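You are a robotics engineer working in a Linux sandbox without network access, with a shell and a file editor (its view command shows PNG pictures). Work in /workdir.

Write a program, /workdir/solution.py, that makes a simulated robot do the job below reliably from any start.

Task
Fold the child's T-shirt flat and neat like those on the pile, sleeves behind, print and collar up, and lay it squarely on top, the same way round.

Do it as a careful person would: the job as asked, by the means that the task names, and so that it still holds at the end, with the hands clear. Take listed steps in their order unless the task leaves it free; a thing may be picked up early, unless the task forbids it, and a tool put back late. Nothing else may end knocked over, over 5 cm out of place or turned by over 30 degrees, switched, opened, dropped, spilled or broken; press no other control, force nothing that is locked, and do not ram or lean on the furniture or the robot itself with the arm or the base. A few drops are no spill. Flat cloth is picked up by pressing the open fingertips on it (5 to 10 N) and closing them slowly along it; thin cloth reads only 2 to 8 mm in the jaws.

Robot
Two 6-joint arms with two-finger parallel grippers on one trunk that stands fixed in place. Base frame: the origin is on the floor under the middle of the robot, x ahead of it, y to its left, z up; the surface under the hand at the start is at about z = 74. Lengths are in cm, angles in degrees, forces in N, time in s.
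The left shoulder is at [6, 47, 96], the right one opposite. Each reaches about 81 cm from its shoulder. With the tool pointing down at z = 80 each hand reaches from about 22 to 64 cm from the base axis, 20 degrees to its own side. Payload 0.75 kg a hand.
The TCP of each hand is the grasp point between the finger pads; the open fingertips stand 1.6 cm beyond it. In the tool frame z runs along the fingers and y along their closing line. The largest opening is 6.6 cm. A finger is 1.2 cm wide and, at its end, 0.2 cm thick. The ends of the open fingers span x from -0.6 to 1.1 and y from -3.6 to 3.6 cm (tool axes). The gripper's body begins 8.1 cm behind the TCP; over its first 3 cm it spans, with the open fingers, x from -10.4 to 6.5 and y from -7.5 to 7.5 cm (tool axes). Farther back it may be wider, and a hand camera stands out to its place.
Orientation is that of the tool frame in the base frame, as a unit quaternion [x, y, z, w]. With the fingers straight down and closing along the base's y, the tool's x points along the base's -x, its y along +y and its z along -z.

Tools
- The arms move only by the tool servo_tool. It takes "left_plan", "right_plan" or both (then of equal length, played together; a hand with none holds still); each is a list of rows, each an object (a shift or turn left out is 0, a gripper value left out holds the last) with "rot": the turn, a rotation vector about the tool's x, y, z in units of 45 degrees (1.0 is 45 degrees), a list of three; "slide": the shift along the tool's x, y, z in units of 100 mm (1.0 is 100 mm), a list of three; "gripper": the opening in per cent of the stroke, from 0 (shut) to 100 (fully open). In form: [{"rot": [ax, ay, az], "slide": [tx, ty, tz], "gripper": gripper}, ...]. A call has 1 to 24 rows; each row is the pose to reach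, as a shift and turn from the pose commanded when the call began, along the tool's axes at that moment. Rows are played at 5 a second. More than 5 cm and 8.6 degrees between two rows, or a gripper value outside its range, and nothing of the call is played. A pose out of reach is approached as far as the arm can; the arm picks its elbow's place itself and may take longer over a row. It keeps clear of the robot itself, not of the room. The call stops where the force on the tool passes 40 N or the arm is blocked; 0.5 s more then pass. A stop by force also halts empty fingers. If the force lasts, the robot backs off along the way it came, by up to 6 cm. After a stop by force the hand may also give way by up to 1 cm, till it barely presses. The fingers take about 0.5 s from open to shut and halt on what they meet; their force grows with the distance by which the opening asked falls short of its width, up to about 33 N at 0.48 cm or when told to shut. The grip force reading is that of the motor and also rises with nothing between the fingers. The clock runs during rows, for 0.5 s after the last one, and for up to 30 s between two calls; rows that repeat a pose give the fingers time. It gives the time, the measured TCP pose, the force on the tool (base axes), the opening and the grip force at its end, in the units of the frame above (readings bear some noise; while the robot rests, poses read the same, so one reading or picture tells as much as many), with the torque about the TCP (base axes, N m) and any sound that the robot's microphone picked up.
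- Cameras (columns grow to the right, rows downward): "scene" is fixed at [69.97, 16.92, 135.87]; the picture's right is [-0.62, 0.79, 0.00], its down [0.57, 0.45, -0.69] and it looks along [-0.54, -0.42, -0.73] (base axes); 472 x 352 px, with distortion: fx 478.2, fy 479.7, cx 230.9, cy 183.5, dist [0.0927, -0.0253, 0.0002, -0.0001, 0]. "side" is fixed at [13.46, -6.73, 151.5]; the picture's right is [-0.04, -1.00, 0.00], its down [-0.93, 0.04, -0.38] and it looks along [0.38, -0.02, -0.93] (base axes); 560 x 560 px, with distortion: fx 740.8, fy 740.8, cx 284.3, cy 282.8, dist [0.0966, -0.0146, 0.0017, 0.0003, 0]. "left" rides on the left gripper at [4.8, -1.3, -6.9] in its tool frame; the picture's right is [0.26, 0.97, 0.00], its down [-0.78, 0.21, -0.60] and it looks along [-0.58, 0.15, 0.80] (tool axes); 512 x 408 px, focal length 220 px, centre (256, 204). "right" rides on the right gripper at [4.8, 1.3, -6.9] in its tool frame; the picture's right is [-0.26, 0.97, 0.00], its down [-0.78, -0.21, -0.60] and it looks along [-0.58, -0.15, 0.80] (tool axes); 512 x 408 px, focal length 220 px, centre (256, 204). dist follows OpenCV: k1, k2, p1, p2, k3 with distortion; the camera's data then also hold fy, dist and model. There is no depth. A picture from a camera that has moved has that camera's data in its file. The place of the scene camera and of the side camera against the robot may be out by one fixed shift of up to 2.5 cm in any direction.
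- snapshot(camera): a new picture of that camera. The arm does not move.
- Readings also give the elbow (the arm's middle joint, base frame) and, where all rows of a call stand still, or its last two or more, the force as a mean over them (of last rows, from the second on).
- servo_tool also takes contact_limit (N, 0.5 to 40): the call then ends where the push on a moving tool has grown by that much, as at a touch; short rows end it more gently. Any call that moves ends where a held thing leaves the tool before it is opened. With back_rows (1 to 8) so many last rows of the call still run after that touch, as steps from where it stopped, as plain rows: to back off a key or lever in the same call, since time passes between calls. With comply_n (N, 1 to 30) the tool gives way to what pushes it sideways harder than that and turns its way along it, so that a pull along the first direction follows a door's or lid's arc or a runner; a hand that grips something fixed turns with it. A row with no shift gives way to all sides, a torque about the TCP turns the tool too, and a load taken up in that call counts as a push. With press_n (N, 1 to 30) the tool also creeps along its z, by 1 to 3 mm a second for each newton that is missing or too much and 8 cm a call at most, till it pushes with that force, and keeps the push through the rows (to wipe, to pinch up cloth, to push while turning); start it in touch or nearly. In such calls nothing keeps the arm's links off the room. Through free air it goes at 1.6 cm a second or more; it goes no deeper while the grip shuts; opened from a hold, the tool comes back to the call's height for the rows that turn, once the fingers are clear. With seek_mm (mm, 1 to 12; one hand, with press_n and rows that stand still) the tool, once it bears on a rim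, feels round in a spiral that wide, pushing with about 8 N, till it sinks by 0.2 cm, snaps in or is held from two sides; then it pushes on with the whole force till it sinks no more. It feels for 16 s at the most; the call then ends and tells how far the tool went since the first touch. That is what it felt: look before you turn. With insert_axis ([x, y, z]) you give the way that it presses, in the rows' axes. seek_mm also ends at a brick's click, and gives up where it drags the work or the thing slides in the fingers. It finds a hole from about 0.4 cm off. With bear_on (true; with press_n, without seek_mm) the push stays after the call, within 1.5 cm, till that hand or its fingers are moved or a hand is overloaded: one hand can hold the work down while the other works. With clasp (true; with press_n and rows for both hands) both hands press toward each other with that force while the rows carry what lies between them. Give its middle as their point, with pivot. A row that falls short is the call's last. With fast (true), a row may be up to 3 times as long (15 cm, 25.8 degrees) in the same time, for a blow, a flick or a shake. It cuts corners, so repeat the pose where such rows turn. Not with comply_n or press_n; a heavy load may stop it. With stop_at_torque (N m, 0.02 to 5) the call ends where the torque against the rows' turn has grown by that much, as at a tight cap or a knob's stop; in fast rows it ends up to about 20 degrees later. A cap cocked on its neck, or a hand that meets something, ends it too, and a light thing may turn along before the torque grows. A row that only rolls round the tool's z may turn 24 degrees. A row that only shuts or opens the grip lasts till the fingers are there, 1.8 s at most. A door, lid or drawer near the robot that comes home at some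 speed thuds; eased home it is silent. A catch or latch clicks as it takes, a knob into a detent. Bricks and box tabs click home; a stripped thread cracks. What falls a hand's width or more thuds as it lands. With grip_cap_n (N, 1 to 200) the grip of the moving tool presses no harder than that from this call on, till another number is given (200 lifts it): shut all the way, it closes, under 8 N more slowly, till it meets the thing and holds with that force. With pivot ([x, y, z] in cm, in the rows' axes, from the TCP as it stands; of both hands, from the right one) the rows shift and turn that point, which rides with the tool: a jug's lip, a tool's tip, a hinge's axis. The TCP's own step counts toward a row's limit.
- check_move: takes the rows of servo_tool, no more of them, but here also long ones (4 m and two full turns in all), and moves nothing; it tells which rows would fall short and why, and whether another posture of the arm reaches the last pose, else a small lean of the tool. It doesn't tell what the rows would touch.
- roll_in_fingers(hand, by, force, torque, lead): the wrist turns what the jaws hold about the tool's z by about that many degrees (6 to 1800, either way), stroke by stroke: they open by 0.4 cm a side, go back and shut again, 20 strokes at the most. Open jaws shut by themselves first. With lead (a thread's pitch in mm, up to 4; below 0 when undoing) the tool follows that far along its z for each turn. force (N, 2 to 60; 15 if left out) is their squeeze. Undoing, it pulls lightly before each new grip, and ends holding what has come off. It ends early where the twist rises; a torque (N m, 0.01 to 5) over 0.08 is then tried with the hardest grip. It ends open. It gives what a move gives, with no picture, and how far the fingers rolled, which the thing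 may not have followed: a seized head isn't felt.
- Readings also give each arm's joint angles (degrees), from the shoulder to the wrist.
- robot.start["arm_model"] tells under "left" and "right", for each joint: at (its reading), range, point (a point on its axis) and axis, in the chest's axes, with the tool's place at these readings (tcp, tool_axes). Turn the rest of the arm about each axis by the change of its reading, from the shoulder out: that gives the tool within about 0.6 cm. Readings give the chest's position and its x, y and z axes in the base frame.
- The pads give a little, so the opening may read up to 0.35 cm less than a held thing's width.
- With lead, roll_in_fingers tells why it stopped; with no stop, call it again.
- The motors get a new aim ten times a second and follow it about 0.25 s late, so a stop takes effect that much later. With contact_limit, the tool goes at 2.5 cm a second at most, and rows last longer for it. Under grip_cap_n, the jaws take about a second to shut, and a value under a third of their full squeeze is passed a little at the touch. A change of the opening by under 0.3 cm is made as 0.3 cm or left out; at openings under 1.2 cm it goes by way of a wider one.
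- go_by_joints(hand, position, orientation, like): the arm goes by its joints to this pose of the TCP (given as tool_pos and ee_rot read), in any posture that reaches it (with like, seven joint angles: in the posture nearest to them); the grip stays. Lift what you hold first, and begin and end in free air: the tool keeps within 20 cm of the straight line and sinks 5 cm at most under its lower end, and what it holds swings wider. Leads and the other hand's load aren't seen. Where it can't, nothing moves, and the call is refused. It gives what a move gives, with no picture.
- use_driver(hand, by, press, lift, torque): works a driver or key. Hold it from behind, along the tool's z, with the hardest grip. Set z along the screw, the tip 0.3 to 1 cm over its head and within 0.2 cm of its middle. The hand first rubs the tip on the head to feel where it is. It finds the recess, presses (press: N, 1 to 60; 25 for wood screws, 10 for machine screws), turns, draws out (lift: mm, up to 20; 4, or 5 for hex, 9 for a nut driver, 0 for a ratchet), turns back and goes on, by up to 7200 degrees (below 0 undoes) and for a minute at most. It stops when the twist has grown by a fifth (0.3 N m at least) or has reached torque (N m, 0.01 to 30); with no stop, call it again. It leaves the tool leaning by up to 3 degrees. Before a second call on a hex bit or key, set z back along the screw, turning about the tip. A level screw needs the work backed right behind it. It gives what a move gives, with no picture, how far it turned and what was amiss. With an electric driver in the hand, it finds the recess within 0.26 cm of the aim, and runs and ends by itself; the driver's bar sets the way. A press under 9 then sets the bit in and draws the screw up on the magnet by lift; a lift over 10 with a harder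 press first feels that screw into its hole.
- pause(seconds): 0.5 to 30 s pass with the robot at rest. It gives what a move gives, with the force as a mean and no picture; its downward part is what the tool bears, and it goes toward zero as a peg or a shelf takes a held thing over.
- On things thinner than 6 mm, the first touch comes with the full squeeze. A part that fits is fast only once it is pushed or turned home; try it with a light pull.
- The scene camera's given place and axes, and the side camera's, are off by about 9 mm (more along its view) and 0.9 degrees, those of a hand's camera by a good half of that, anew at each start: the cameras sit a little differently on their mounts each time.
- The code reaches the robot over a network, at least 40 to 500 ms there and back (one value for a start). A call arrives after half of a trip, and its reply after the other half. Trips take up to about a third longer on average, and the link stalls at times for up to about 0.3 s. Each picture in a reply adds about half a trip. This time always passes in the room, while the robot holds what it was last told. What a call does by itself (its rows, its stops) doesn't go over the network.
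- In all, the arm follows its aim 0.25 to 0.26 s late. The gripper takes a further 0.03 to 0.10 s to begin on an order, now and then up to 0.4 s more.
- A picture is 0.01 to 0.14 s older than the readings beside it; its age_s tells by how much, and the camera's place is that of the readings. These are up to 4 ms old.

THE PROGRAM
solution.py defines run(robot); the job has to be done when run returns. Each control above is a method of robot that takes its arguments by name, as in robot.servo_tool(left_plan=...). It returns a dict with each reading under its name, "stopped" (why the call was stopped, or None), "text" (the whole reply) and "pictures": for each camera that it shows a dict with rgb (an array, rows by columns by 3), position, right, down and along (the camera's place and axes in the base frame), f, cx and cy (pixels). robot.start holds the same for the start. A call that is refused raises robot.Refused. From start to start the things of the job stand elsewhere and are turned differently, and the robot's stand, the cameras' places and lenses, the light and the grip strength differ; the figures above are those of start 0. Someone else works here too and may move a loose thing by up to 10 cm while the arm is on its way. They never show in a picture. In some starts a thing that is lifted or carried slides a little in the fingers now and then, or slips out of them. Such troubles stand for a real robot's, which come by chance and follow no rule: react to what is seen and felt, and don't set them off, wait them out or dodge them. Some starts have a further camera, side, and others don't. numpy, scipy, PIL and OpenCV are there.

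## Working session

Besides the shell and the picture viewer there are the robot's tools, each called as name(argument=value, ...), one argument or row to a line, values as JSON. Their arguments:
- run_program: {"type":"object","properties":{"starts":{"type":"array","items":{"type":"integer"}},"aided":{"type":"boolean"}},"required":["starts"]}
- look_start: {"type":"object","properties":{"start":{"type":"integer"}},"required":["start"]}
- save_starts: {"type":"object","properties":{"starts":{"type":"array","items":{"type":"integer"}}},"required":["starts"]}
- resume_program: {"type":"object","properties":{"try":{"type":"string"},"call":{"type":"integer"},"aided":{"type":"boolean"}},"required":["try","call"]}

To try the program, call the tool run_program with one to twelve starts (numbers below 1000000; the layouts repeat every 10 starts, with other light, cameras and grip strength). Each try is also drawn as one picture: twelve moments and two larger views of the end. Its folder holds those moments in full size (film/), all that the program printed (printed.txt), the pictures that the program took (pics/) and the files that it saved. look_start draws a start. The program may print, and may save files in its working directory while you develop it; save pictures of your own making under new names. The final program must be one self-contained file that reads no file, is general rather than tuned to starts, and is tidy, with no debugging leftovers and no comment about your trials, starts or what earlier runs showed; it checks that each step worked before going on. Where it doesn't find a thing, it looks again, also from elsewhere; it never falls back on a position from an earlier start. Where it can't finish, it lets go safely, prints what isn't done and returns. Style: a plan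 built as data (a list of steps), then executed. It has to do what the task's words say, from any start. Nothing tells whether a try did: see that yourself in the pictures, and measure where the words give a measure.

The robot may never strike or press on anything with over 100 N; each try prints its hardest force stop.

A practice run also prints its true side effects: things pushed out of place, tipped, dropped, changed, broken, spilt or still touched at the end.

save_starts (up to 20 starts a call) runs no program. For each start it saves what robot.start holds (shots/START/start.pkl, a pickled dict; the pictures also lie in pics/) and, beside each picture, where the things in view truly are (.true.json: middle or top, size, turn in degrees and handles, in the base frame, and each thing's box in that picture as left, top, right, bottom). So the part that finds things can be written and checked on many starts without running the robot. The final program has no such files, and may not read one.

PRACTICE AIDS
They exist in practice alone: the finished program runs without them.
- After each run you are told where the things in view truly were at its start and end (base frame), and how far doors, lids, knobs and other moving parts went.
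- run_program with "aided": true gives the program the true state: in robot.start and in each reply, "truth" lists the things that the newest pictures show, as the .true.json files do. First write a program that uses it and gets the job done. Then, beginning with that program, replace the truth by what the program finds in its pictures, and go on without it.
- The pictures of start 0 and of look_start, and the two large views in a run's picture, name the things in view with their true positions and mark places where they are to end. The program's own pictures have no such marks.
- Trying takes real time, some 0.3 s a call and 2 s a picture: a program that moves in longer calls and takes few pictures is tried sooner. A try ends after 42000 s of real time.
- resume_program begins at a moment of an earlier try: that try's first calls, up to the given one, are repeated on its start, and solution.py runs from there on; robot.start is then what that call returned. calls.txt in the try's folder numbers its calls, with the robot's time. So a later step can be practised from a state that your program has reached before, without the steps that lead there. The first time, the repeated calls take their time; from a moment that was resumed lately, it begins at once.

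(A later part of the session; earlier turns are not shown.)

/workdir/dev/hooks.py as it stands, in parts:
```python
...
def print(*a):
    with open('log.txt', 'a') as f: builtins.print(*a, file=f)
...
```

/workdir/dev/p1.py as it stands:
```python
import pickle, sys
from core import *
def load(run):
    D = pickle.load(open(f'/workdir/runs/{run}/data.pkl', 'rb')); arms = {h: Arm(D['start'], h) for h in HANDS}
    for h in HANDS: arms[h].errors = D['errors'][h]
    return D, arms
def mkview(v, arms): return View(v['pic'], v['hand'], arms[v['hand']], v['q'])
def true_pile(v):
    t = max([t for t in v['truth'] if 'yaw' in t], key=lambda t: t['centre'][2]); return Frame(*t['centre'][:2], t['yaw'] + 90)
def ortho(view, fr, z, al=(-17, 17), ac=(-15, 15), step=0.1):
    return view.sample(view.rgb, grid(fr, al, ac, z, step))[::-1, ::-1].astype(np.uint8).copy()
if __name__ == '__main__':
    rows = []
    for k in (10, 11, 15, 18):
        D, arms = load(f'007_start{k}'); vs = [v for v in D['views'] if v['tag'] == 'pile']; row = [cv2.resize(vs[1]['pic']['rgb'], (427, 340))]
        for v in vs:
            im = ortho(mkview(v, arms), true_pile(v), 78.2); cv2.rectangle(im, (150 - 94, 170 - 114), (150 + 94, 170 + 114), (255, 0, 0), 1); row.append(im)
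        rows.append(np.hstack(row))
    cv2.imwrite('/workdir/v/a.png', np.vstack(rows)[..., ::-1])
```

```bash
cd /workdir/dev; cat job.py
```

```text
# ---------------------------------------------------------------- handling cloth

P = dict(lag=0.6, pre=0.4, side_open=5.4, side_depth=3.2, side_bias=2.0, near=(10.1, 11.6), far=(10.0, 10.4), hem_brush=2.0, hem_rise=1.0,
         half="A", sh_depth=3.0, sh_open=5.4, sh_bias=3.0, sh_in=1.8, sh_left=None, back=25.0, high=26.0, via=19.5, short=3.2, lay_z=2.4, lay_lean=12, lay_brush=3.0, round=0.7, sway=0.0,
         mode="tow", page=False, tow_depth=4.0, tow_bias=12, tow_lift=13.0, tow_along=0.5, tow_short=-1.0, tow_z=1.0, tow_brush=1.5, tow_open=4.5, touch=(-4, -2), over=2.0, tround=0.6)


class Hands(Rig):
    """The ways in which the hands touch cloth."""

    def holds(self, hand):
        return 0.12 < self.width(hand) < 1.3

    def land(self, rows, height=6.0):
        """Bring the fingertips down from above to just over these rows."""
        self.move({hand: shifted(row, height * UP) for hand, row in rows.items()})
        self.move({hand: shifted(row, 2.0 * UP) for hand, row in rows.items()}, pace=2.2)
        self.steer(rows, -1.7 * UP)

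    def press(self, paths, force):
        """Play rows while pressing on the table; the first rows stand still until the force has built up."""
        done = self.play({hand: [self.goal[hand]] * 2 + path for hand, path in paths.items()}, press_n=force)
        self.trim.update({hand: np.zeros(3) for hand in paths})
        return done

    def slide(self, start, goal, touches, yaw, spread=0.0, lead=(1, 1, 1), opening=0.0, z=TABLE):
        """Slide cloth from one frame to another under fingertips that press on it and keep it taut."""
        def row(hand, share):
            frame = start.toward(goal, np.minimum(1, share * vec(*lead)))
            tip = frame.at(*touches[hand], z)
            return tip, self.arms[hand].within_reach(tip, upright(frame.heading + yaw)), opening

        distance, angle = start.off(goal)
        count = int(np.clip(distance / 2 + angle / 5, 4, 19))
        self.land({hand: row(hand, 0) for hand in touches})
        paths = {hand: [] for hand in touches}
        for share in np.linspace(0, 1, count + 1):
            rows = {hand: row(hand, share) for hand in touches}
            middle = np.mean([tip for tip, _, _ in rows.values()], axis=0)
            for hand, now in rows.items():
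                apart = unit(heading_of(now[0] - middle)) * spread * (1 + share) / 2
                paths[hand].append(shifted(now, apart + 0.3 * UP))
        self.press(paths, 4)
        self.play({hand: self.reachable(hand, [shifted(self.goal[hand], vec(0, SIDE[hand] * y, up))
                                               for y, up in ((0, 2), (0, 4.5), (3, 7), (7, 9))]) for hand in touches})

    def pinch_row(self, hand, grip, opening, bias):
        """The open hand with its inner finger over a grip's point, raised by the bias angle."""
        arm = self.arms[hand]
        tip = grip.point - opening / 2 * (np.cos(np.radians(bias)) * unit(grip.inward) - np.sin(np.radians(bias)) * UP)
        away = grip.inward + 90 * np.sign(unit(grip.inward + 90) @ (tip - arm.shoulder))
        for angle in np.arange(bias, bias - 12, -0.5):
            rot = arm.within_reach(tip, tilted(grip.splay, away) @ tilted(angle, grip.inward) @ upright(grip.yaw), away)
            if rot[2, 2] < -0.8:
                break
        return tip, rot, opening

    def close_on(self, grips, bias):
        """Shut the pressing fingers slowly, each hand moving so that its inner finger stays where it is."""
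        paths = {}
        for hand, grip in grips.items():
            tip, rot, opening = self.goal[hand]
            way = np.cos(np.radians(bias)) * unit(grip.inward) - 0.6 * np.sin(np.radians(bias)) * UP
            paths[hand] = [(tip + way * ((opening - gap) / 2 + P["pre"] + (P["lag"] - P["pre"]) * (1 - gap / opening)), rot, gap)
                           for gap in (*np.linspace(opening, min(opening, 1.4), 8), 0, 0, 0)]
        return self.press(paths, 6)

    def pinch(self, grips, opening, bias):
        """Gather edges of cloth: the inner finger presses on it while the outer one closes in from the table."""
        self.land({hand: self.pinch_row(hand, grip, opening, bias) for hand, grip in grips.items()})
        for _ in range(3):
            if self.close_on(grips, bias):
                break
            for hand in grips:
                self.adopt(hand, 0 if self.holds(hand) else self.width(hand))
        if not all(self.holds(hand) and self.width(hand) > 0.16 for hand in grips):
            self.release({hand: grip.inward + 180 for hand, grip in grips.items()}, brush=1.5)
            raise Setback("the fingers did not catch the cloth")
        return grips

    def release(self, ways, brush=3.0, opening=3.0, rise=0.4, height=7.0):
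        """Open one finger along a heading, stroke the gathered edge flat that way and rise."""
        paths = {}
        for hand, way in ways.items():
            tip, rot, _ = self.goal[hand]
            stroke = unit(way) * (brush[hand] if isinstance(brush, dict) else brush) + UP * (rise[hand] if isinstance(rise, dict) else rise)
            opened = tip + unit(way) * opening / 2
            rows = [(tip + (opened - tip) * share, rot, opening * share) for share in (0.5, 1, 1)]
            rows += [(opened + stroke * share, rot, opening) for share in shares(3)]
            rows += [shifted(rows[-1], UP * height * share) for share in (0.25, 0.55, 1)]
            paths[hand] = self.reachable(hand, rows)
        if paths:
            self.play(paths)

    def carry(self, paths):
        """Carry pinched cloth along rows; False if it was lost on the way."""
        done = self.play({hand: self.reachable(hand, path) for hand, path in paths.items()})
        return done and all(self.holds(hand) for hand in paths)


# ---------------------------------------------------------------- the job

class Job:
    """What is known of the shirt and the pile, and the steps that change it."""

    def __init__(self, robot):
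        self.hands = Hands(robot)
        self.shirt, self.shape, self.sizes, self.top = None, shirt_shape, (), TABLE + 0.3
        self.pile = None

    def on_pile(self, points):
        return packet_shape(self.pile.local(points)) < 2.0

    def on_shirt(self, points):
        return self.shape(self.shirt.local(points), *self.sizes) < 2.0

    def look(self, frame, aims, z=TABLE):
        """Views of places in a frame; an aim is (along, across, the hand's yaw, the camera's height, lean)."""
        self.hands.move({hand: self.hands.viewpoint(hand, frame.at(along, across, z), *stance)
                         for hand, (along, across, *stance) in aims.items()})
        return [self.hands.view(hand) for hand in aims]

    def locate(self, guess, aims):
        views = self.look(guess, aims)
        self.shirt, self.sizes, misses = fit_shape(views, self.shape, guess, self.sizes, self.top, self.on_pile)
        return misses

    def survey(self):
        hands = self.hands
        views = [View(hands.robot.start["pictures"][hand], hand, hands.arms[hand], hands.angles(hand)) for hand in HANDS]
        views += self.look(Frame(42, 0, 0), {"left": (0, 16, 0, 38), "right": (0, -26, 0, 38)})
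        shirt, score = search_shape(views, shirt_shape, range(-45, 46, 5), TABLE)
        for aims in ({"left": (10, 18, -40, 22), "right": (-14, -14, -80, 22)},
                     {"left": (12, 14, 50, 28), "right": (8, -18, 10, 20)},
                     {"left": (-14, 15, 90, 20), "right": (8, -16, 85, 28)}):
            views += self.look(shirt, aims)
        self.shirt, fits = calibrate(views, hands.arms, shirt)
        for hand in HANDS:
            hands.goal[hand] = (*hands.pose(hand), STROKE)
        self.pile, score = search_shape(views, printed_shape, range(0, 360, 10), PILE_RIM, self.on_shirt)

    def shift(self, goal, aims, **how):
        self.hands.slide(self.shirt, goal, **how)
        self.locate(goal, aims)

    def fold_side(self, side, aims):
        shirt, hands = self.shirt, self.hands
        widths = P["near"] if side > 0 else P["far"]
        ends = shirt.at(-MIDDLE, side * widths[0]), shirt.at(SHOULDERS - MIDDLE, side * widths[1])
        crease = unit(heading_of(ends[1] - ends[0]))
        inward, twists = shirt.heading - side * 90, {"left": side * 15, "right": 0}
        edges = {"left": shirt.at(32 - MIDDLE, side * 24.65), "right": shirt.at(2 - MIDDLE, side * PATTERN[1, 1])}
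        grips = hands.pinch({hand: Grip(edges[hand] + P["side_depth"] * unit(inward + twists[hand]), inward + twists[hand],
                                        shirt.heading + twists[hand]) for hand in HANDS}, P["side_open"], P["side_bias"])
        paths = {}
        for hand, grip in grips.items():
            foot = ends[0] + crease * ((grip.point - ends[0]) @ crease)
            height = 2.0 if hand == "left" and side < 0 else 1.5
            last = (2 * foot - grip.point + height * UP, upright(shirt.heading - twists[hand]), 0)
            rise = 0.85 * np.linalg.norm(foot - grip.point)
            paths[hand] = [shifted(blend(hands.goal[hand], last, (1 - np.cos(angle)) / 2), rise * np.sin(angle) * UP)
                           for angle in np.pi * shares(16)]
        hands.carry(paths)
        hands.steer(HANDS)
        hands.release({hand: inward - twists[hand] for hand in HANDS}, brush={"left": 3.0, "right": 3.0 if side > 0 else P["hem_brush"]},
                      rise={"left": 0.4, "right": 0.4 if side > 0 else P["hem_rise"]})
        if side > 0:
            self.sizes = widths
        else:
            self.shape, self.top = strip_shape, TABLE + 0.5
            self.sizes = ((self.sizes[0] + widths[0]) / 2, self.sizes[1], widths[1])
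        self.locate(shirt, aims)

    def fold_in_half(self, aims):
        hands, (hem, left, right) = self.hands, self.sizes
        A = P["half"] == "A"
        if A:
            bar, half = self.shirt.moved(P["sh_depth"] - MIDDLE), max(hem - P["sh_in"], 7.2)
        else:
            bar = self.shirt.moved(SHOULDERS - P["sh_depth"] - MIDDLE, (left - right) / 2, -180)
            bar.heading = wrap(bar.heading)
            half = max((left + right) / 2 - P["sh_in"], 7.2)
        across = {"left": P["sh_left"] or half, "right": -half}
        splay = {"left": 12, "right": 28} if P["sh_left"] else {"left": 8, "right": 20}
        hands.pinch({hand: Grip(bar.at(0, across[hand]), bar.heading - SIDE[hand] * 10,
                                bar.heading + SIDE[hand] * 80, splay[hand]) for hand in HANDS}, P["sh_open"], P["sh_bias"])

        def row(hand, frame, height, lean=0.0, late=0.0):
            rot = tilted(lean, frame.heading + 180) @ upright(frame.heading + SIDE[hand] * 88)
            rot = tilted(splay[hand] + late * (splay["right"] - splay[hand]), frame.heading - SIDE[hand] * 90) @ rot
            return frame.at(0, across[hand] + SIDE[hand] * 0.3, TABLE + height), rot, 0

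        back = P["back"] - bar.centre[0]
        hands.carry({hand: [row(hand, bar.moved(back * share ** 2), P["high"] * share) for share in shares(11)] for hand in HANDS})
        top = bar.moved(back)
        lying = (51.3 if A else 47.3) - P["high"]
        guess = top.moved(lying - SHOULDERS + MIDDLE) if A else top.moved(lying - MIDDLE, 0, 180)
        found, _, misses = fit_shape([hands.view(hand) for hand in HANDS], lambda points: strip_shape(points, *self.sizes), guess, (), self.top,
                                     lambda points: (top.local(points)[:, 0] < lying - 10) | self.on_pile(points), swing=1.0)
        far = found.moved(SHOULDERS - MIDDLE, (left - right) / 2) if A else found.moved(-MIDDLE, 0, -180)
        far.heading = wrap(far.heading)
        end, via = far.moved(-P["short"]), far.moved(-20)
        paths, m = {}, P["round"]
        for hand in HANDS:
            paths[hand] = [row(hand, top.toward(via, share).moved(0, -P["sway"] * share), P["high"] + (P["via"] - P["high"]) * share) for share in shares(3)]
            for share in shares(11):
                forth = (1 - m) * share + m * np.sin(share * np.pi / 2)
                up = (1 - m) * (1 - share) + m * np.cos(share * np.pi / 2)
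                paths[hand].append(row(hand, via.toward(end, forth).moved(0, -P["sway"] * up), P["lay_z"] + (P["via"] - P["lay_z"]) * up, P["lay_lean"] * share, share))
        hands.carry(paths)
        hands.steer(HANDS)
        hands.release({hand: end.heading for hand in HANDS}, brush=P["lay_brush"])
        self.shape, self.sizes, self.top = packet_shape if A else printed_shape, FOLDED, TABLE + 1.2
        self.locate(far.moved(2.6 - FOLDED[0] / 2), aims)

    def lay_over(self, start, goal, rise, yaw, roundness):
        """Rows of the right hand from above a start down to a goal."""
        rows = []
        for share in shares(10):
            forth = (1 - roundness) * share + roundness * np.sin(share * np.pi / 2)
            up = (1 - roundness) * (1 - share) + roundness * np.cos(share * np.pi / 2)
            rows.append((start + (goal - start) * forth + rise * up * UP, upright(yaw), 0))
        return rows

    def turn_over(self):
        if not P["page"]:
            return
        hands, shirt, (length, width) = self.hands, self.shirt, np.clip(self.sizes, (21, 16.5), (26, 21))
        free = width - P["tow_depth"]
        hands.pinch({"right": Grip(shirt.at(P["tow_along"], P["tow_depth"] - width / 2), shirt.heading + 90, shirt.heading)}, 6.4, P["tow_bias"])
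        goal = shirt.moved(0, -1)
        start, end = goal.at(P["tow_along"], -width / 2 - 1, TABLE + 2.0), goal.at(P["tow_along"], width / 2 - P["tow_depth"] + 1, TABLE + 2.0)
        hands.carry({"right": between(hands.goal["right"], (start + (free - 1) * UP, upright(shirt.heading), 0), 7)})
        hands.carry({"right": self.lay_over(start, end, free - 1, shirt.heading, P["tround"])})
        hands.steer(["right"], -0.8 * UP)
        hands.release({"right": shirt.heading + 90}, 2.5, P["tow_open"], 0.8)
        self.shape = printed_shape
        self.locate(goal, {"right": (0, 0, goal.heading + 90, 33)})

    def locate_pile(self):
        self.hands.move({"left": (vec(40, 32, 86), tilted(50, -80) @ upright(-80), STROKE)})
        near = self.pile
        views = self.look(near, {"right": (0, 0, 90, 33)}, PILE_RIM)
        guess, score = search_shape(views, printed_shape, range(-180, 180, 10), PILE_RIM,
                                    lambda points: (np.linalg.norm(near.local(points), axis=1) > 24) | self.on_shirt(points))
        self.pile, _, misses = fit_shape(views, printed_shape, guess, (), PILE_RIM, self.on_shirt)

    def dock(self):
        if P["mode"] != "tow":
            return
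        goal = self.pile.moved(0, 25)
        self.hands.slide(self.shirt, goal, {"right": P["touch"]}, 0, opening=6.0, z=TABLE + 1.0)
        self.locate(goal, {"right": (-2.5, 0, goal.heading, 36)})

    def tow(self):
        hands, (length, width) = self.hands, np.clip(self.sizes, (21, 16.5), (26, 21))
        spine = P["mode"] == "spine"
        if spine:
            hitch, inward, yaw = (P["tow_depth"] - length / 2, 0), 0, -90
        else:
            hitch, inward, yaw = (P["tow_along"], P["tow_depth"] - width / 2), 90, 0
        grip = Grip(self.shirt.at(*hitch), self.shirt.heading + inward, self.shirt.heading + yaw)
        hands.pinch({"right": grip}, 6.4, P["tow_bias"])
        if P["mode"] == "tow":
            lifted = (grip.point - 1.5 * unit(grip.inward) + P["tow_lift"] * UP, upright(grip.yaw), 0)
            tip = self.pile.at(*hitch, PILE_TOP + P["tow_z"] + 1.5) + P["tow_short"] * unit(self.pile.heading + inward)
            over = (np.r_[tip[:2], lifted[0][2]], upright(self.pile.heading + yaw), 0)
            hands.carry({"right": between(hands.goal["right"], lifted, 6)})
            rows = [shifted(blend(lifted, over, share), (tip - over[0]) * share ** 4) for share in shares(16)]
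            hands.carry({"right": rows[:9]})
            hands.carry({"right": rows[9:]})
            way = self.pile.heading + inward + 180
        else:
            free = (length if spine else width) - P["tow_depth"]
            way = self.pile.heading + (180 if spine else 90)
            last_yaw = self.pile.heading + ((90 if P["half"] == "A" else -90) if spine else 0)
            end = self.pile.at(hitch[0], -hitch[1], PILE_TOP + P["tow_z"] + 1.5) - P["tow_short"] * unit(way)
            start = end - (free + P["over"] - P["tow_short"]) * unit(way)
            high = PILE_TOP + free + 4
            lifted = (np.r_[(grip.point + 5 * unit(grip.inward))[:2], high], upright(grip.yaw), 0)
            hands.carry({"right": between(hands.goal["right"], lifted, 9)})
            above = (np.r_[start[:2], high], upright(last_yaw), 0)
            count = max(12, steps_between(lifted, above, 3.0, 5.5))
            hands.carry({"right": [blend(lifted, above, (1 - np.cos(angle)) / 2) for angle in np.pi * shares(count)]})
            rise = PILE_TOP + free - P["over"] / 2 - end[2]
            hands.carry({"right": between(above, (start + rise * UP, above[1], 0), 3) + self.lay_over(start, end, rise, last_yaw, P["tround"])})
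        hands.steer(["right"], -1.5 * UP)
        hands.release({"right": way}, P["tow_brush"], P["tow_open"], 0.8)

    def make_strip(self):
        if P["half"] == "A":
            self.shift(Frame(49.5, 1, 0), touches={"left": (8, 0), "right": (-19, 0)}, yaw=-45, spread=0.7, lead=(1.5, 1, 1),
                       aims={"left": (-3, 5, 90, 34, 15), "right": (-3, -5, -90, 34, 25)})
        else:
            self.shift(Frame(47.5, -1, 180), touches={"left": (18.5, 0), "right": (-7, 0)}, yaw=-110, spread=0.7,
                       aims={"left": (3, -5, 90, 34, 15), "right": (3, 5, -90, 34, 25)})


PLAN = [
    ("survey", Job.survey, {}),
    ("turned", Job.shift, dict(goal=Frame(49, 11, 75), touches={"left": (14, 14), "right": (-16, -13.5)}, yaw=-15, spread=1.0, lead=(2.5, 1.5, 1),
                               aims={"left": (12, 12, 0, 34), "right": (-14, 7, 0, 34)})),
    ("near", Job.fold_side, dict(side=1, aims={"left": (12, 4, 0, 34), "right": (-14, 4, 0, 34)})),
    ("dragged", Job.shift, dict(goal=Frame(31.5, 13, 90), touches={"left": (13.5, 5.5), "right": (-18.5, 5.5)}, yaw=-90, spread=0.5,
                                aims={"left": (12, 0, 0, 34), "right": (-14, 0, 0, 34)})),
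    ("far", Job.fold_side, dict(side=-1, aims={"left": (12, 2, 0, 34), "right": (-14, 2, 0, 34)})),
    ("strip", Job.make_strip, {}),
    ("half", Job.fold_in_half, dict(aims={"left": (0, 5, 80, 34, 15), "right": (0, -5, -80, 34, 25)})),
    ("pile", Job.locate_pile, {}),
    ("page", Job.turn_over, {}),
    ("dock", Job.dock, {}),
    ("tow", Job.tow, {}),
]
```

```bash
cd /workdir/dev; cat hooks.py tail.py v10.py mk.sh ids.py fake.py
```

```text
import builtins, pickle, time
np.set_printoptions(precision=2, suppress=True, linewidth=200)
def print(*a):
    with open('log.txt', 'a') as f: builtins.print(*a, file=f)
DATA = dict(views=[], calls=[], marks=[])
class DevRobot:
    def __init__(s, r): s.r = r; s.start = r.start; s.Refused = r.Refused; s.n = 0; s.truth = r.start.get('truth', [])
    def __getattr__(s, k):
        def f(**kw):
            s.n += 1; out = getattr(s.r, k)(**kw)
            if 'truth' in out and k == 'snapshot': s.truth = out['truth']
            return out
        return f
_Rig = Rig
class Rig(_Rig):
    def __init__(s, robot):
        DATA['start'] = robot.start; s.tag = ''; super().__init__(DevRobot(robot))
    def play(s, paths, **kw):
        t = time.time(); ok = super().play(paths, **kw); L = s.reply
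        out = f"[{s.robot.n}] {s.tag} t={L.get('time_s')} real={time.time()-t:.0f}" + (f" STOP={L['stopped']}" if L['stopped'] else "") + (" press" if kw else "")
        for h in paths:
            p, R = s.pose(h); g = paths[h][-1]
            out += f" | {h[0]} p={np.round(p,1)} e={np.round(p-g[0],1)} re={np.round(rotvec_of(R@g[1].T),1)} F={L[h+'_force']} w={L[h+'_grip_width']} g={L[h+'_grasp_force']}"
            DATA['calls'].append(dict(n=s.robot.n, hand=h, q=s.angles(h), order=s.order[h], F=L[h + '_force'], M=L[h + '_torque'], press=bool(kw)))
        print(' '.join(out.split()))
        if L['stopped'] or any(np.linalg.norm(s.pose(h)[0] - paths[h][-1][0]) > 3 for h in paths): print('TEXT', L.get('text', '')[:400].replace('\n', ' / '))
        return ok
    def view(s, hand):
        pic = s.robot.snapshot(camera=hand)["pictures"][hand]
        DATA['views'].append(dict(n=s.robot.n, tag=s.tag, hand=hand, pic=pic, q=s.angles(hand), errors=s.arms[hand].errors.copy(), truth=s.robot.truth))
        return View(pic, hand, s.arms[hand], s.angles(hand))
    def peek(s, *cams):
        for c in cams:
            if c in s.robot.start['pictures']: s.robot.snapshot(camera=c)
    def save(s):
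        DATA['errors'] = {h: s.arms[h].errors for h in HANDS}; pickle.dump(DATA, open('data.pkl', 'wb'))
    def true(s):
        for t in s.robot.truth:
            if 'own_corners' in t: return f"TRUE corners {np.array(t['own_corners'])[:, :2].tolist()} neck {t['neck']} top {t['top_z']} open {t['lies_open']}"


# ---- dev instrumentation
def wrap_method(cls, name, before=None, after=None):
    f = getattr(cls, name)
    def g(s, *a, **k):
        if before: before(s, *a, **k)
        r = f(s, *a, **k)
        if after: after(s, r, *a, **k)
        return r
    setattr(cls, name, g)
def wrap_function(name, after):
    f = globals()[name]
    def g(*a, **k):
        r = f(*a, **k); after(r, *a, **k); return r
    globals()[name] = g
J = {}
def sub(rig, what): rig.tag = J['step'] + ' ' + what
def _fit(r, views, shape, frame, *a, **k):
    m = r[2]; print("FIT", J['rig'].tag, "guess", frame, "->", r[0], np.array(r[1]), "n", len(m), "share", np.mean(np.abs(m) < 0.6).round(2) if len(m) else 0, "out", np.percentile(m, [2, 98]) if len(m) else 0, J['rig'].true())
    DATA['marks'].append(dict(n=J['rig'].robot.n, tag=J['rig'].tag, frame=(*r[0].centre[:2], r[0].heading), sizes=r[1]))
wrap_function('fit_shape', _fit)
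wrap_function('search_shape', lambda r, *a, **k: print("SEARCH", *r))
wrap_function('calibrate', lambda r, v, arms, f: print("CAL", r[0], np.array(r[1]), arms["left"].errors, arms["right"].errors, J['rig'].true()))
def _pressed(s, r, paths, force):
    if force >= 6:
        print("PINCH", s.tag, r, {h: (s.width(h), "tilt", float(np.degrees(np.arcsin(s.pose(h)[1][2, 1])).round(1))) for h in paths})
        for h in paths: s.view(h)
wrap_method(Hands, 'press', after=_pressed)
wrap_method(Hands, 'pinch', before=lambda s, *a, **k: sub(s, 'pinch'))
wrap_method(Hands, 'slide', before=lambda s, *a, **k: sub(s, 'slide'))
def _carried(s, r, paths):
    if not r: print("LOST", s.tag, {h: s.width(h) for h in paths})
    if J['step'] in ('tow', 'page'):
        for h in HANDS: s.view(h)
        s.peek("scene"); print("WATCH", {h: s.width(h) for h in paths}, s.true())
wrap_method(Hands, 'carry', before=lambda s, *a, **k: sub(s, 'carry'), after=_carried)
def _release(s, ways, *a, **k):
    sub(s, 'release')
    for h in ways: s.view(h)
    print("RELEASE", s.tag, s.true())
wrap_method(Hands, 'release', before=_release)
wrap_method(Job, 'look', before=lambda s, *a, **k: sub(s.hands, 'look'))
def piles(rig): return [(t['centre'], t['yaw'] + 90) for t in rig.robot.truth if 'yaw' in t]
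def inspect(job, tag, stances):
    rig = job.hands; J['step'] = tag
    for yaw, ht, lean in stances: job.look(job.pile, {"right": (0, 0, job.pile.heading + yaw, ht, lean)}, 79)
    rig.peek("scene", "side"); print("LAID", tag, job.pile, piles(rig), rig.true()); rig.save()
def run(robot):
    k = start_id(robot); P.update(VAR.get(k, {})); print(k, P)
    job = Job(robot); rig = J['rig'] = job.hands
    try:
        for name, action, arguments in PLAN:
            J['step'] = rig.tag = name
            try: action(job, **arguments)
            except Setback as e:
                print("SETBACK", e)
                job.locate(job.shirt, {"left": (10, 0, 0, 34), "right": (-10, 0, 0, 34)} if name in ('near', 'far') else {"right": (-5, 0, 90, 36)}); action(job, **arguments)
            rig.save()
        extra(job)
    except GiveUp as e: print("GIVE UP", e)
    finally: rig.save()
B = dict(half="B", sh_depth=3.9, sh_open=6.0, high=24.0, short=3.4)
VAR = {11: dict(B, round=0.2, via=18.5, tow_lift=13), 12: dict(B, sh_left=5.5, round=0.4, tow_lift=15, tow_along=0, pre=0), 15: dict(B, sway=4, round=0.3, tow_lift=12, tow_along=-0.7, pre=0.8, lag=0.8),
       13: dict(page=True), 14: dict(page=True, tow_depth=5, tround=0.3, sh_depth=2.5, short=2.6, pre=0.8, lag=0.8), 18: dict(page=True, tow_depth=3.3, tround=0.9, tow_bias=8, round=0.9, hem_brush=1, hem_rise=1.5),
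       1: dict(mode="side", over=1), 4: dict(mode="side", over=4, tow_depth=4.8, lay_lean=0, pre=0), 5: dict(mode="side", over=2.5, tround=0.2, tow_depth=3.3, sh_bias=6),
       6: dict(mode="spine", tow_short=0, over=2), 9: dict(mode="spine", tow_short=0, over=4, tround=0.2, round=0.4), 0: dict(B, mode="spine", tow_short=0, over=3, round=0.0, sh_in=2.3)}
def extra(job):
    inspect(job, 'laid', ((0, 33, 0), (90, 33, 0)))
    rig = job.hands; c = job.pile.centre; rig.tag = 'profile'
    rig.move({"left": (vec(c[0] - 2, max(c[1] + 17, -14 + max(0, c[0] - 44)), 84), tilted(62, -85) @ upright(-85), STROKE)}); rig.view("left")
cd /workdir/dev; (cat core.py; python3 ids.py; cat hooks.py job.py tail.py $1) > ../solution.py
import pickle, glob
ids = {tuple(pickle.load(open(f,'rb'))['left_tool_pos']): int(f.split('/')[-2]) for f in glob.glob('/workdir/shots/*/start.pkl')}
print("IDS =", ids)
print("def start_id(robot):\n    p = np.array(robot.start['left_tool_pos'])\n    return IDS[min(IDS, key=lambda k: np.linalg.norm(p - k))]")
"""kinematic stand-in: checks row limits, reach, hand spacing and the base plate"""
import sys, pickle, json, os, numpy as np, importlib.util
from scipy.spatial.transform import Rotation as Rot
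sp = importlib.util.spec_from_file_location('sol', '/workdir/solution.py'); m = importlib.util.module_from_spec(sp); sp.loader.exec_module(m)
BODY = np.array([[x, y, z] for x, y in [(0, 7.5), (0, -7.5), (2.5, 7.5), (2.5, -7.5), (-2.5, 7.5), (-2.5, -7.5), (6.5, 1.5), (6.5, -1.5), (-10.4, 2.5), (-10.4, -2.5), (0, 0)] for z in (-8.1, -11.1, -15)])
PILES = {0: (41.8, -45.9, -74), 1: (45.2, -32.6, -118), 2: (43.3, -32.3, -106), 3: (41.5, -40.5, -104), 4: (48.2, -34.6, -62), 5: (51.1, -56.3, -106), 6: (38.8, -52.4, -70), 7: (43.7, -50.4, -65), 8: (42.3, -28.5, -91), 9: (39.6, -35.3, -72)}
class Fake:
    class Refused(Exception): pass
    def __init__(s, k):
        s.start = pickle.load(open(f'/workdir/shots/{k}/start.pkl', 'rb')); s.start['truth'] = json.load(open(f'/workdir/shots/{k}/pics/000_side.true.json'))['things']
        s.st = dict(s.start); s.t = 0; s.truth = s.start['truth']; s.arms = {h: m.Arm(s.start, h) for h in m.HANDS}; s.seen = set()
    def snapshot(s, camera): return dict(pictures=s.start['pictures'], truth=s.truth)
    def warn(s, kind, *a):
        if (kind, s.t) not in s.seen: print('  ', kind, m.J['rig'].tag, *a)
        s.seen.add((kind, s.t))
    def servo_tool(s, **kw):
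        base = {h: (np.array(s.st[h + '_tool_pos']), Rot.from_quat(s.st[h + '_ee_rot'])) for h in m.HANDS}; cur = dict(base)
        n = len(kw.get('left_plan') or kw['right_plan']); assert n <= 24
        for i in range(n):
            for h in m.HANDS:
                if h + '_plan' not in kw: continue
                r = kw[h + '_plan'][i]; p0, R0 = base[h]; pp, RR = cur[h]
                p = p0 + R0.apply(np.array(r['slide']) * 10); R = R0 * Rot.from_rotvec(np.array(r['rot']) * 45, degrees=True); cur[h] = p, R
                d, a = np.linalg.norm(p - pp), np.degrees((R * RR.inv()).magnitude())
                if d > 5 or a > 8.6: s.warn('ROW', h, round(d, 1), round(a, 1), np.round(p))
                q = np.array(s.st[h + '_joint angles']); q[m.JOINTS] = s.arms[h].inverse(p + R.apply(m.TIP), R.as_matrix(), q[m.JOINTS])
                if abs(q[6]) > 170 or abs(q[5]) < 12 or q[3] < 25 or abs(q[4]) > 110: s.warn('JOINT', h, np.round(p), np.round(q))
                B = p + R.apply(BODY)
                if ((B[:, 0] < 18) & (B[:, 2] < 83.5)).any() or B[:, 2].min() < 76: s.warn('PLATE', h, np.round(p))
                s.st.update({h + '_joint angles': q.tolist(), h + '_tool_pos': p.tolist(), h + '_ee_rot': R.as_quat().tolist(), h + '_grip_width': max(0.3, r['gripper'] * .066), h + '_force': [0, 0, 0]})
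            Bs = [p + R.apply(BODY) for p, R in cur.values()]; d = np.linalg.norm(Bs[0][:, None] - Bs[1], axis=2).min()
            if d < 4.0: s.warn('CLOSE', round(d, 1), np.round(cur['left'][0]), np.round(cur['right'][0]))
        s.t += n * .2 + .7; s.st.update(time_s=round(s.t, 1), stopped=None, text=''); return dict(s.st)
if __name__ == '__main__':
    os.makedirs('/tmp/f', exist_ok=True); os.chdir('/tmp/f'); from cal1 import frame as tframe
    P0 = dict(m.P)
    for k in map(int, sys.argv[1:]):
        if os.path.exists('log.txt'): os.remove('log.txt')
        f = Fake(k); hem, u, v = tframe(f.truth); T = m.Frame(*(hem + 22.5 * u), m.heading_of(u))
        
        x, y, yaw = PILES[k % 10]; P = m.Frame(x, y, yaw + 90)
        m.search_shape = lambda v, sh, *a, **k: (T if sh is m.shirt_shape else P, 0.8); m.calibrate = lambda *a: (T, [1]); m.fit_shape = lambda v, o, fr, sz, *a, **k: (fr, np.array(sz), np.zeros(99))
        m.P.update(P0); print('start', k); m.run(f); print('  time', round(f.t), [l for l in open('log.txt') if 'GIVE' in l])
```

```bash
cd /workdir/dev; cat look.py laid.py m.py t3.py; ls ../runs | tail -15; cat ../runs/010_start12/log.txt | cut -c1-330 | grep -v '^\[' ; cat ../runs/010_start12/printed.txt | tail -30; ls ../runs/010_start12
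```

```text
"""usage: look.py out.png cols 'tag regex' runs...  -> rectified composite of each look"""
import sys, re
from p1 import *
def groups(D):
    out = []
    for v in D['views']:
        if out and out[-1][-1]['tag'] == v['tag'] and out[-1][-1]['n'] == v['n'] - 1: out[-1].append(v)
        else: out.append([v])
    return out
def composite(g, arms, fr, z, al, ac, step):
    P = grid(fr, al, ac, z, step); acc = np.zeros(P.shape); best = np.full(P.shape[:2], 1e9)
    for v in g:
        V = mkview(v, arms); im = V.sample(V.rgb, P); ok = im.max(2) > 0; dark = cv2.GaussianBlur(((im.max(2) - im.min(2) < 22) & (im.max(2) < 110)).astype(np.float32), (0, 0), 2) > 0.4
        cost = np.linalg.norm(P[..., :2] - V.camera()[0][:2], axis=2) + 200 * dark + 1e9 * ~ok; m = cost < best; acc[m] = im[m]; best[m] = cost[m]
    return acc[::-1, ::-1].astype(np.uint8).copy()
if __name__ == '__main__':
    out, cols, pat = sys.argv[1], int(sys.argv[2]), sys.argv[3]; ims = []; R = float(__import__('os').environ.get('R', 27)); N = int(__import__('os').environ.get('N', 320))
    for run in sys.argv[4:]:
        D, arms = load(run)
        for g in groups(D):
            if re.search(pat, g[0]['tag']):
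                t = [t for t in g[-1]['truth'] if 'own_corners' in t]
                if not t: continue
                c = t[0]['centre']; im = composite(g, arms, Frame(c[0], c[1], 0), c[2], (-R, R), (-R, R), 2 * R / N)[:N, :N].copy()
                cv2.putText(im, f"{run[4:]} {g[0]['tag']} {g[0]['n']}", (3, 14), 0, 0.45, (255, 0, 0), 1); ims.append(im)
    ims += [np.zeros_like(ims[0])] * (-len(ims) % cols)
    cv2.imwrite(out, np.vstack([np.hstack(ims[i:i + cols]) for i in range(0, len(ims), cols)])[..., ::-1])
"""usage: laid.py out cols tag index runs... -> top view of the laid shirt in the pile's true frame"""
import sys
from p1 import *
out, cols, tag, idx = sys.argv[1], int(sys.argv[2]), sys.argv[3], int(sys.argv[4]); ims = []
for run in sys.argv[5:]:
    D, arms = load(run); vs = [v for v in D['views'] if v['tag'].startswith(tag) and v['hand'] == 'right']
    if not vs: continue
    v = vs[idx]; im = ortho(mkview(v, arms), true_pile(v), 80.0); cv2.rectangle(im, (150 - 94, 170 - 114), (150 + 94, 170 + 114), (255, 0, 0), 1)
    cv2.putText(im, run[4:], (3, 14), 0, 0.5, (255, 0, 0), 1); ims.append(im)
ims += [np.zeros_like(ims[0])] * (-len(ims) % cols)
cv2.imwrite(out, np.vstack([np.hstack(ims[i:i + cols]) for i in range(0, len(ims), cols)])[..., ::-1])
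import sys
from PIL import Image, ImageDraw
# usage: m.py out cols size files...
out, cols, size = sys.argv[1], int(sys.argv[2]), int(sys.argv[3]); fs = sys.argv[4:]
ims=[]
for f in fs:
    im = Image.open(f).convert('RGB'); k = size/max(im.size); ims.append(im.resize((int(im.width*k), int(im.height*k)), Image.LANCZOS))
rows = (len(fs)+cols-1)//cols
hs=[max(i.height for i in ims[r*cols:(r+1)*cols]) for r in range(rows)]
W = Image.new('RGB', (cols*size, sum(hs)))
for i, (f,im) in enumerate(zip(fs,ims)):
    x,y=(i%cols)*size, sum(hs[:i//cols])
    W.paste(im, (x,y)); ImageDraw.Draw(W).text((x+3,y+3), f.split('/')[-1], fill='red')
W.save(out)
import sys
from p1 import *
np.set_printoptions(precision=1, suppress=True, linewidth=220, sign=' ')
def pts(v):
    t = [t for t in v['truth'] if 'own_corners' in t]
    return np.vstack([t[0]['own_corners'], t[0]['neck']]) if t else None
for step, prev, s in (('near', 'turned look', 1), ('far', 'dragged look', -1)):
    print(step, 'columns: across of [held hem, held cuff | other hem, other cuff, neck] change at pinch / before release / after; then final half widths (hem, cuff)')
    for run in sys.argv[1:]:
        D, arms = load(run); get = lambda tag: next((pts(v) for v in D['views'][::-1] if v['tag'] == tag and pts(v) is not None), None)
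        a = get(prev); seq = [get(f'{step} {t}') for t in ('pinch', 'release', 'look')]
        if a is None or any(x is None for x in seq): continue
        idx = [1, 2, 0, 3, 4] if s > 0 else [0, 3, 1, 2, 4]
        def frame(p):
            if s > 0: # from the far corners
                h = heading_of(p[3] - p[0]) - heading_of(vec(33.9, -25.8 + 16.65)); f = Frame(*p[0][:2], h).moved(22.5, 16.65)
            return f
        if s > 0: F = frame(a)
        else:
            h = heading_of(a[3] - a[0]) - heading_of(vec(33.9, -25.8 + 16.65)); F = Frame(*a[0][:2], h).moved(22.5, 16.65)
        A = F.local(a)[idx, 1] * s; out = [F.local(x)[idx, 1] * s for x in seq]
        body = (out[2] - A)[[2, 4]]
        print(run[4:].ljust(8), *[f"{o[:2]} {(o - A)[2:]} |" for o in out], 'half', np.array([(16.65 + out[2][0] - body[0]) / 2, (25.8 + out[2][1] - body[1]) / 2]))
009_start7
009_start8
009_start9
010_start0
010_start1
010_start11
010_start12
010_start13
010_start14
010_start15
010_start18
010_start4
010_start5
010_start6
010_start9
12 {'lag': 0.6, 'pre': 0, 'side_open': 5.4, 'side_depth': 3.2, 'side_bias': 2.0, 'near': (10.1, 11.6), 'far': (10.0, 10.4), 'hem_brush': 2.0, 'hem_rise': 1.0, 'half': 'B', 'sh_depth': 3.9, 'sh_open': 6.0, 'sh_bias': 3.0, 'sh_in': 1.8, 'sh_left': 5.5, 'back': 25.0, 'high': 24.0, 'via': 19.5, 'short': 3.4, 'lay_z': 2.4, 'lay_lean'
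SEARCH (48.0, 12.0) heading 5.0 0.8419046401977539
CAL (47.7, 10.5) heading 3.0 [1.   1.   1.   1.   1.   1.   1.   1.   0.99 0.96] [ 0.05  0.04  0.43  1.03 -1.62 -3.95 -0.06 -0.43  0.08 -0.29  0.57  0.11] [ 0.5   0.12 -0.53 -2.21  1.47  1.72 -0.19 -0.38  0.09  0.25 -0.07 -0.16] TRUE corners [[26.3, -7.4], [24.3, 25.8], [58.4, 36.4], [61.3, -14.0]] neck [68.7, 11.7, 74.2] top 74
SEARCH (43.0, -33.0) heading 340.0 0.8466427326202393
FIT turned look guess (49.0, 11.0) heading 75.0 -> (49.8, 10.8) heading 72.5 [] n 230 share 0.72 out [-0.79  0.22] TRUE corners [[58.7, -15.5], [27.4, -5.3], [29.2, 29.8], [76.9, 15.0]] neck [55.4, 30.8, 74.2] top 74.7 open 1.0
PINCH near pinch True {'left': (0.33, 'tilt', -2.3), 'right': (0.35, 'tilt', -2.3)}
RELEASE near release TRUE corners [[58.1, -15.5], [36.8, -7.5], [53.1, 23.7], [76.1, 15.2]] neck [54.2, 30.6, 74.2] top 78.0 open 0.79
FIT near look guess (49.8, 10.8) heading 72.5 -> (48.3, 10.5) heading 73.0 [8.53 9.23] n 221 share 0.91 out [-0.74  0.46] TRUE corners [[58.1, -15.5], [39.1, -8.9], [56.4, 20.5], [76.1, 15.2]] neck [54.2, 30.6, 74.2] top 76.3 open 0.8
FIT dragged look guess (31.5, 13.0) heading 90.0 -> (32.3, 12.8) heading 90.6 [8.88 9.29] n 172 share 1.0 out [-0.32  0.42] TRUE corners [[49.8, -9.3], [29.0, -9.0], [36.9, 24.5], [57.3, 25.4]] neck [31.9, 33.6, 74.2] top 76.3 open 0.8
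PINCH far pinch True {'left': (0.4, 'tilt', 0.1), 'right': (0.37, 'tilt', 0.4)}
RELEASE far release TRUE corners [[39.2, -9.4], [30.7, -9.3], [37.5, 24.1], [30.6, 25.6]] neck [32.8, 33.2, 74.2] top 77.5 open 0.52
FIT far look guess (32.3, 12.8) heading 90.6 -> (33.5, 12.4) heading 91.8 [9.01 9.23 8.73] n 194 share 0.95 out [-0.66  0.12] TRUE corners [[36.8, -9.6], [30.7, -9.3], [37.6, 24.1], [26.7, 23.8]] neck [32.8, 33.2, 74.2] top 76.5 open 0.51
FIT strip look guess (47.5, -1.0) heading 180.0 -> (47.3, -0.9) heading 177.4 [9.13 8.82 8.71] n 200 share 0.93 out [-0.99  0.29] TRUE corners [[69.1, 0.3], [67.8, -5.9], [35.6, 4.4], [35.3, -6.6]] neck [26.1, -0.2, 74.2] top 76.5 open 0.52
PINCH half pinch True {'left': (0.59, 'tilt', -3.4), 'right': (0.4, 'tilt', 3.3)}
FIT half carry guess (25.8, -0.0) heading 177.4 -> (25.4, 1.1) heading 175.3 [] n 86 share 0.95 out [-0.33  0.64] TRUE corners [[47.9, 1.6], [46.8, -4.7], [26.1, 4.8], [28.7, -5.6]] neck [23.7, -0.2, 98.0] top 100.4 open 0.3
RELEASE half release TRUE corners [[47.8, 1.5], [46.6, -4.7], [41.1, 4.0], [43.1, 3.0]] neck [43.3, -0.4, 77.5] top 78.7 open 0.24
FIT half look guess (39.3, -0.1) heading -4.7 -> (39.7, -0.3) heading -4.1 [23.19 18.08] n 275 share 0.69 out [-2.26  1.23] TRUE corners [[47.7, 1.6], [46.7, -4.7], [41.1, 3.9], [43.1, 2.9]] neck [49.7, -1.1, 74.7] top 78.4 open 0.27
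SEARCH (43.0, -32.0) heading -20.0 0.8023409843444824
FIT pile look guess (43.0, -32.0) heading -20.0 -> (43.3, -32.1) heading -17.3 [] n 156 share 0.93 out [-1.02  0.28] TRUE corners [[47.7, 1.6], [46.7, -4.7], [41.1, 3.9], [43.1, 2.9]] neck [49.7, -1.1, 74.7] top 78.4 open 0.27
FIT dock look guess (50.7, -8.2) heading -17.3 -> (50.2, -7.3) heading -14.2 [23.39 17.84] n 146 share 0.8 out [-2.32  1.01] TRUE corners [[58.3, -6.6], [56.1, -12.7], [52.3, -3.2], [53.9, -4.5]] neck [59.7, -9.7, 74.6] top 77.6 open 0.27
PINCH tow pinch True {'right': (0.64, 'tilt', 13.2)}
WATCH {'right': 0.62} TRUE corners [[55.6, -14.4], [53.3, -16.8], [49.8, -10.9], [51.1, -12.9]] neck [55.9, -17.0, 80.4] top 90.4 open 0.15
WATCH {'right': 0.62} TRUE corners [[52.7, -25.1], [50.0, -29.1], [46.8, -21.5], [48.2, -23.5]] neck [53.1, -28.0, 80.8] top 90.5 open 0.17
WATCH {'right': 0.62} TRUE corners [[50.9, -31.6], [47.8, -37.9], [45.4, -27.6], [46.8, -29.1]] neck [51.9, -34.6, 78.3] top 84.2 open 0.25
RELEASE tow release TRUE corners [[51.0, -31.6], [48.1, -37.9], [45.4, -27.6], [46.8, -29.1]] neck [52.1, -34.5, 78.3] top 82.0 open 0.26
LAID laid (43.3, -32.1) heading -17.3 [([43.3, -32.3, 77.1], -16.0), ([44.3, -32.2, 75.0], -19.0)] TRUE corners [[51.0, -31.7], [48.0, -38.3], [45.4, -28.1], [46.8, -29.3]] neck [52.1, -34.9, 78.3] top 81.5 open 0.27
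calls.txt
data.pkl
film
film.png
log.txt
pics
printed.txt
solution.py
```

View /workdir/runs/010_start12/film.png

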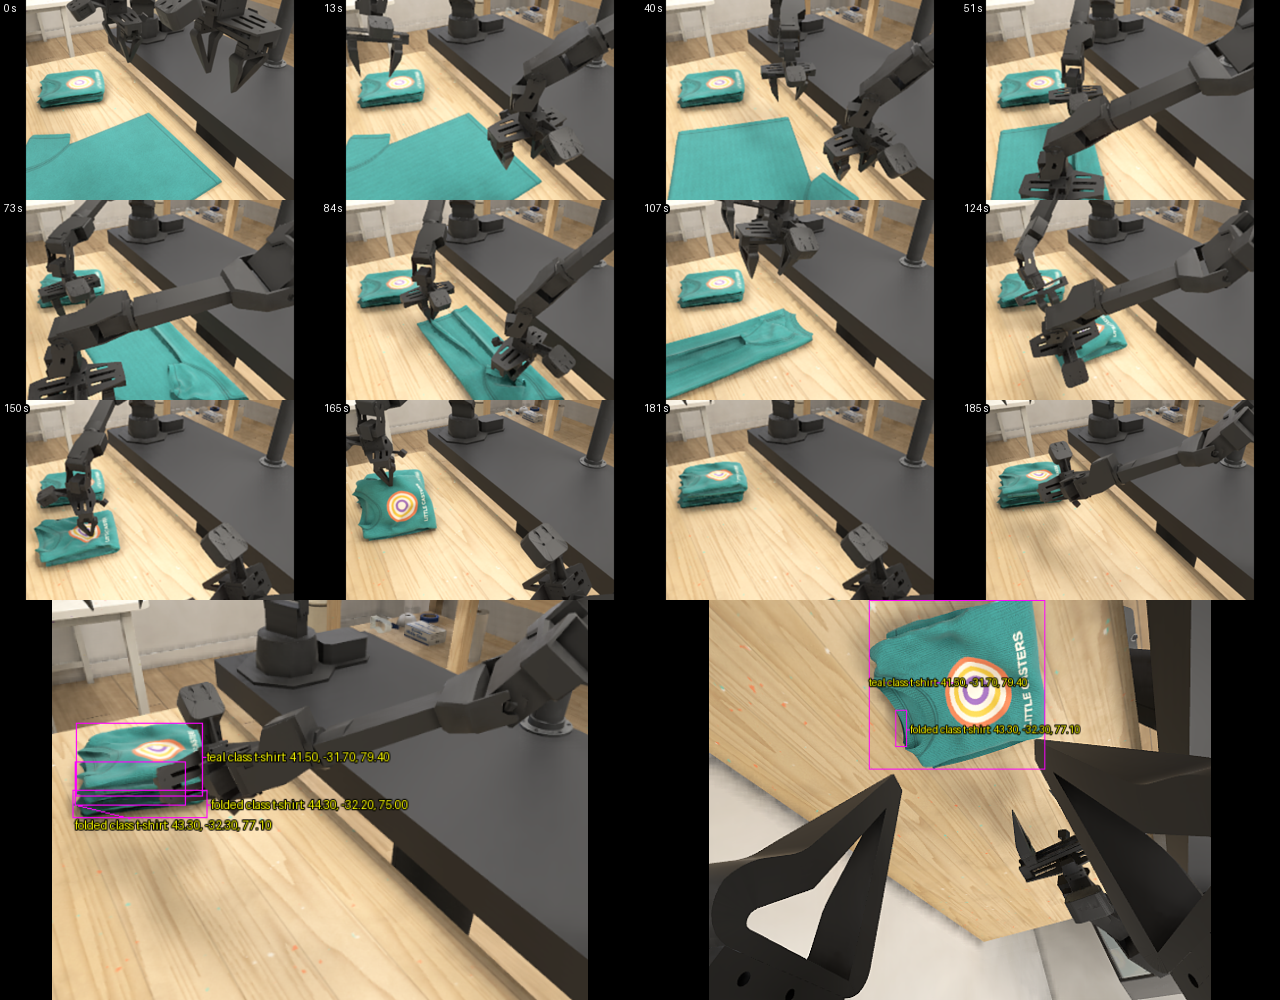

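```bash
cd /workdir/dev; cat p1.py pv.py; python3 - <<'E'
from p1 import *
ims=[]
for run in ('010_start11','010_start12','010_start15'):
    D,arms=load(run)
    vs=[v for v in D['views'] if v['tag'].startswith('laid')]
    pr=[v for v in D['views'] if v['tag']=='profile']
    print(run,[ (v['tag'],v['hand']) for v in vs+pr])
    row=[v['pic']['rgb'] for v in (vs[0],vs[1],pr[0])]
    ims.append(np.hstack(row))
cv2.imwrite('../v/a.png',np.vstack(ims)[...,::-1])
E
```

```text
import pickle, sys
from core import *
def load(run):
    D = pickle.load(open(f'/workdir/runs/{run}/data.pkl', 'rb')); arms = {h: Arm(D['start'], h) for h in HANDS}
    for h in HANDS: arms[h].errors = D['errors'][h]
    return D, arms
def mkview(v, arms): return View(v['pic'], v['hand'], arms[v['hand']], v['q'])
def true_pile(v):
    t = max([t for t in v['truth'] if 'yaw' in t], key=lambda t: t['centre'][2]); return Frame(*t['centre'][:2], t['yaw'] + 90)
def ortho(view, fr, z, al=(-17, 17), ac=(-15, 15), step=0.1):
    return view.sample(view.rgb, grid(fr, al, ac, z, step))[::-1, ::-1].astype(np.uint8).copy()
if __name__ == '__main__':
    rows = []
    for k in (10, 11, 15, 18):
        D, arms = load(f'007_start{k}'); vs = [v for v in D['views'] if v['tag'] == 'pile']; row = [cv2.resize(vs[1]['pic']['rgb'], (427, 340))]
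        for v in vs:
            im = ortho(mkview(v, arms), true_pile(v), 78.2); cv2.rectangle(im, (150 - 94, 170 - 114), (150 + 94, 170 + 114), (255, 0, 0), 1); row.append(im)
        rows.append(np.hstack(row))
    cv2.imwrite('/workdir/v/a.png', np.vstack(rows)[..., ::-1])
"""usage: pv.py out cols tagregex hand runs... -> crops of the pictures taken right after a pinch"""
import sys, re
from p1 import *
out, cols, pat, hand = sys.argv[1], int(sys.argv[2]), sys.argv[3], sys.argv[4]; ims = []
for run in sys.argv[5:]:
    D, arms = load(run); L = open(f'/workdir/runs/{run}/log.txt').read().split('\n')
    for v in D['views']:
        if re.search(pat, v['tag']) and v['hand'] in hand:
            c = [c for c in D['calls'] if c['n'] < v['n'] and c['hand'] == v['hand']][-1]
            if not c['press']: continue
            l = [l for l in L if l.startswith(f"[{c['n']}]")][0]; w = re.search(v['hand'][0] + r" p=.*?w=([\d.]+)", l.split('|', 1)[1]).group(1)
            x0 = 90 if v['hand'] == 'right' else 102
            im = v['pic']['rgb'][:260, x0:x0 + 320].copy(); cv2.putText(im, f"{run[4:]} {v['tag']} {v['hand'][0]} w={w}", (3, 14), 0, 0.5, (255, 0, 0), 1); ims.append(im)
ims += [np.zeros_like(ims[0])] * (-len(ims) % cols)
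cv2.imwrite(out, np.vstack([np.hstack(ims[i:i + cols]) for i in range(0, len(ims), cols)])[..., ::-1])
010_start11 [('laid look', 'right'), ('laid look', 'right'), ('profile', 'left')]
010_start12 [('laid look', 'right'), ('laid look', 'right'), ('profile', 'left')]
010_start15 [('laid look', 'right'), ('laid look', 'right'), ('profile', 'left')]
```

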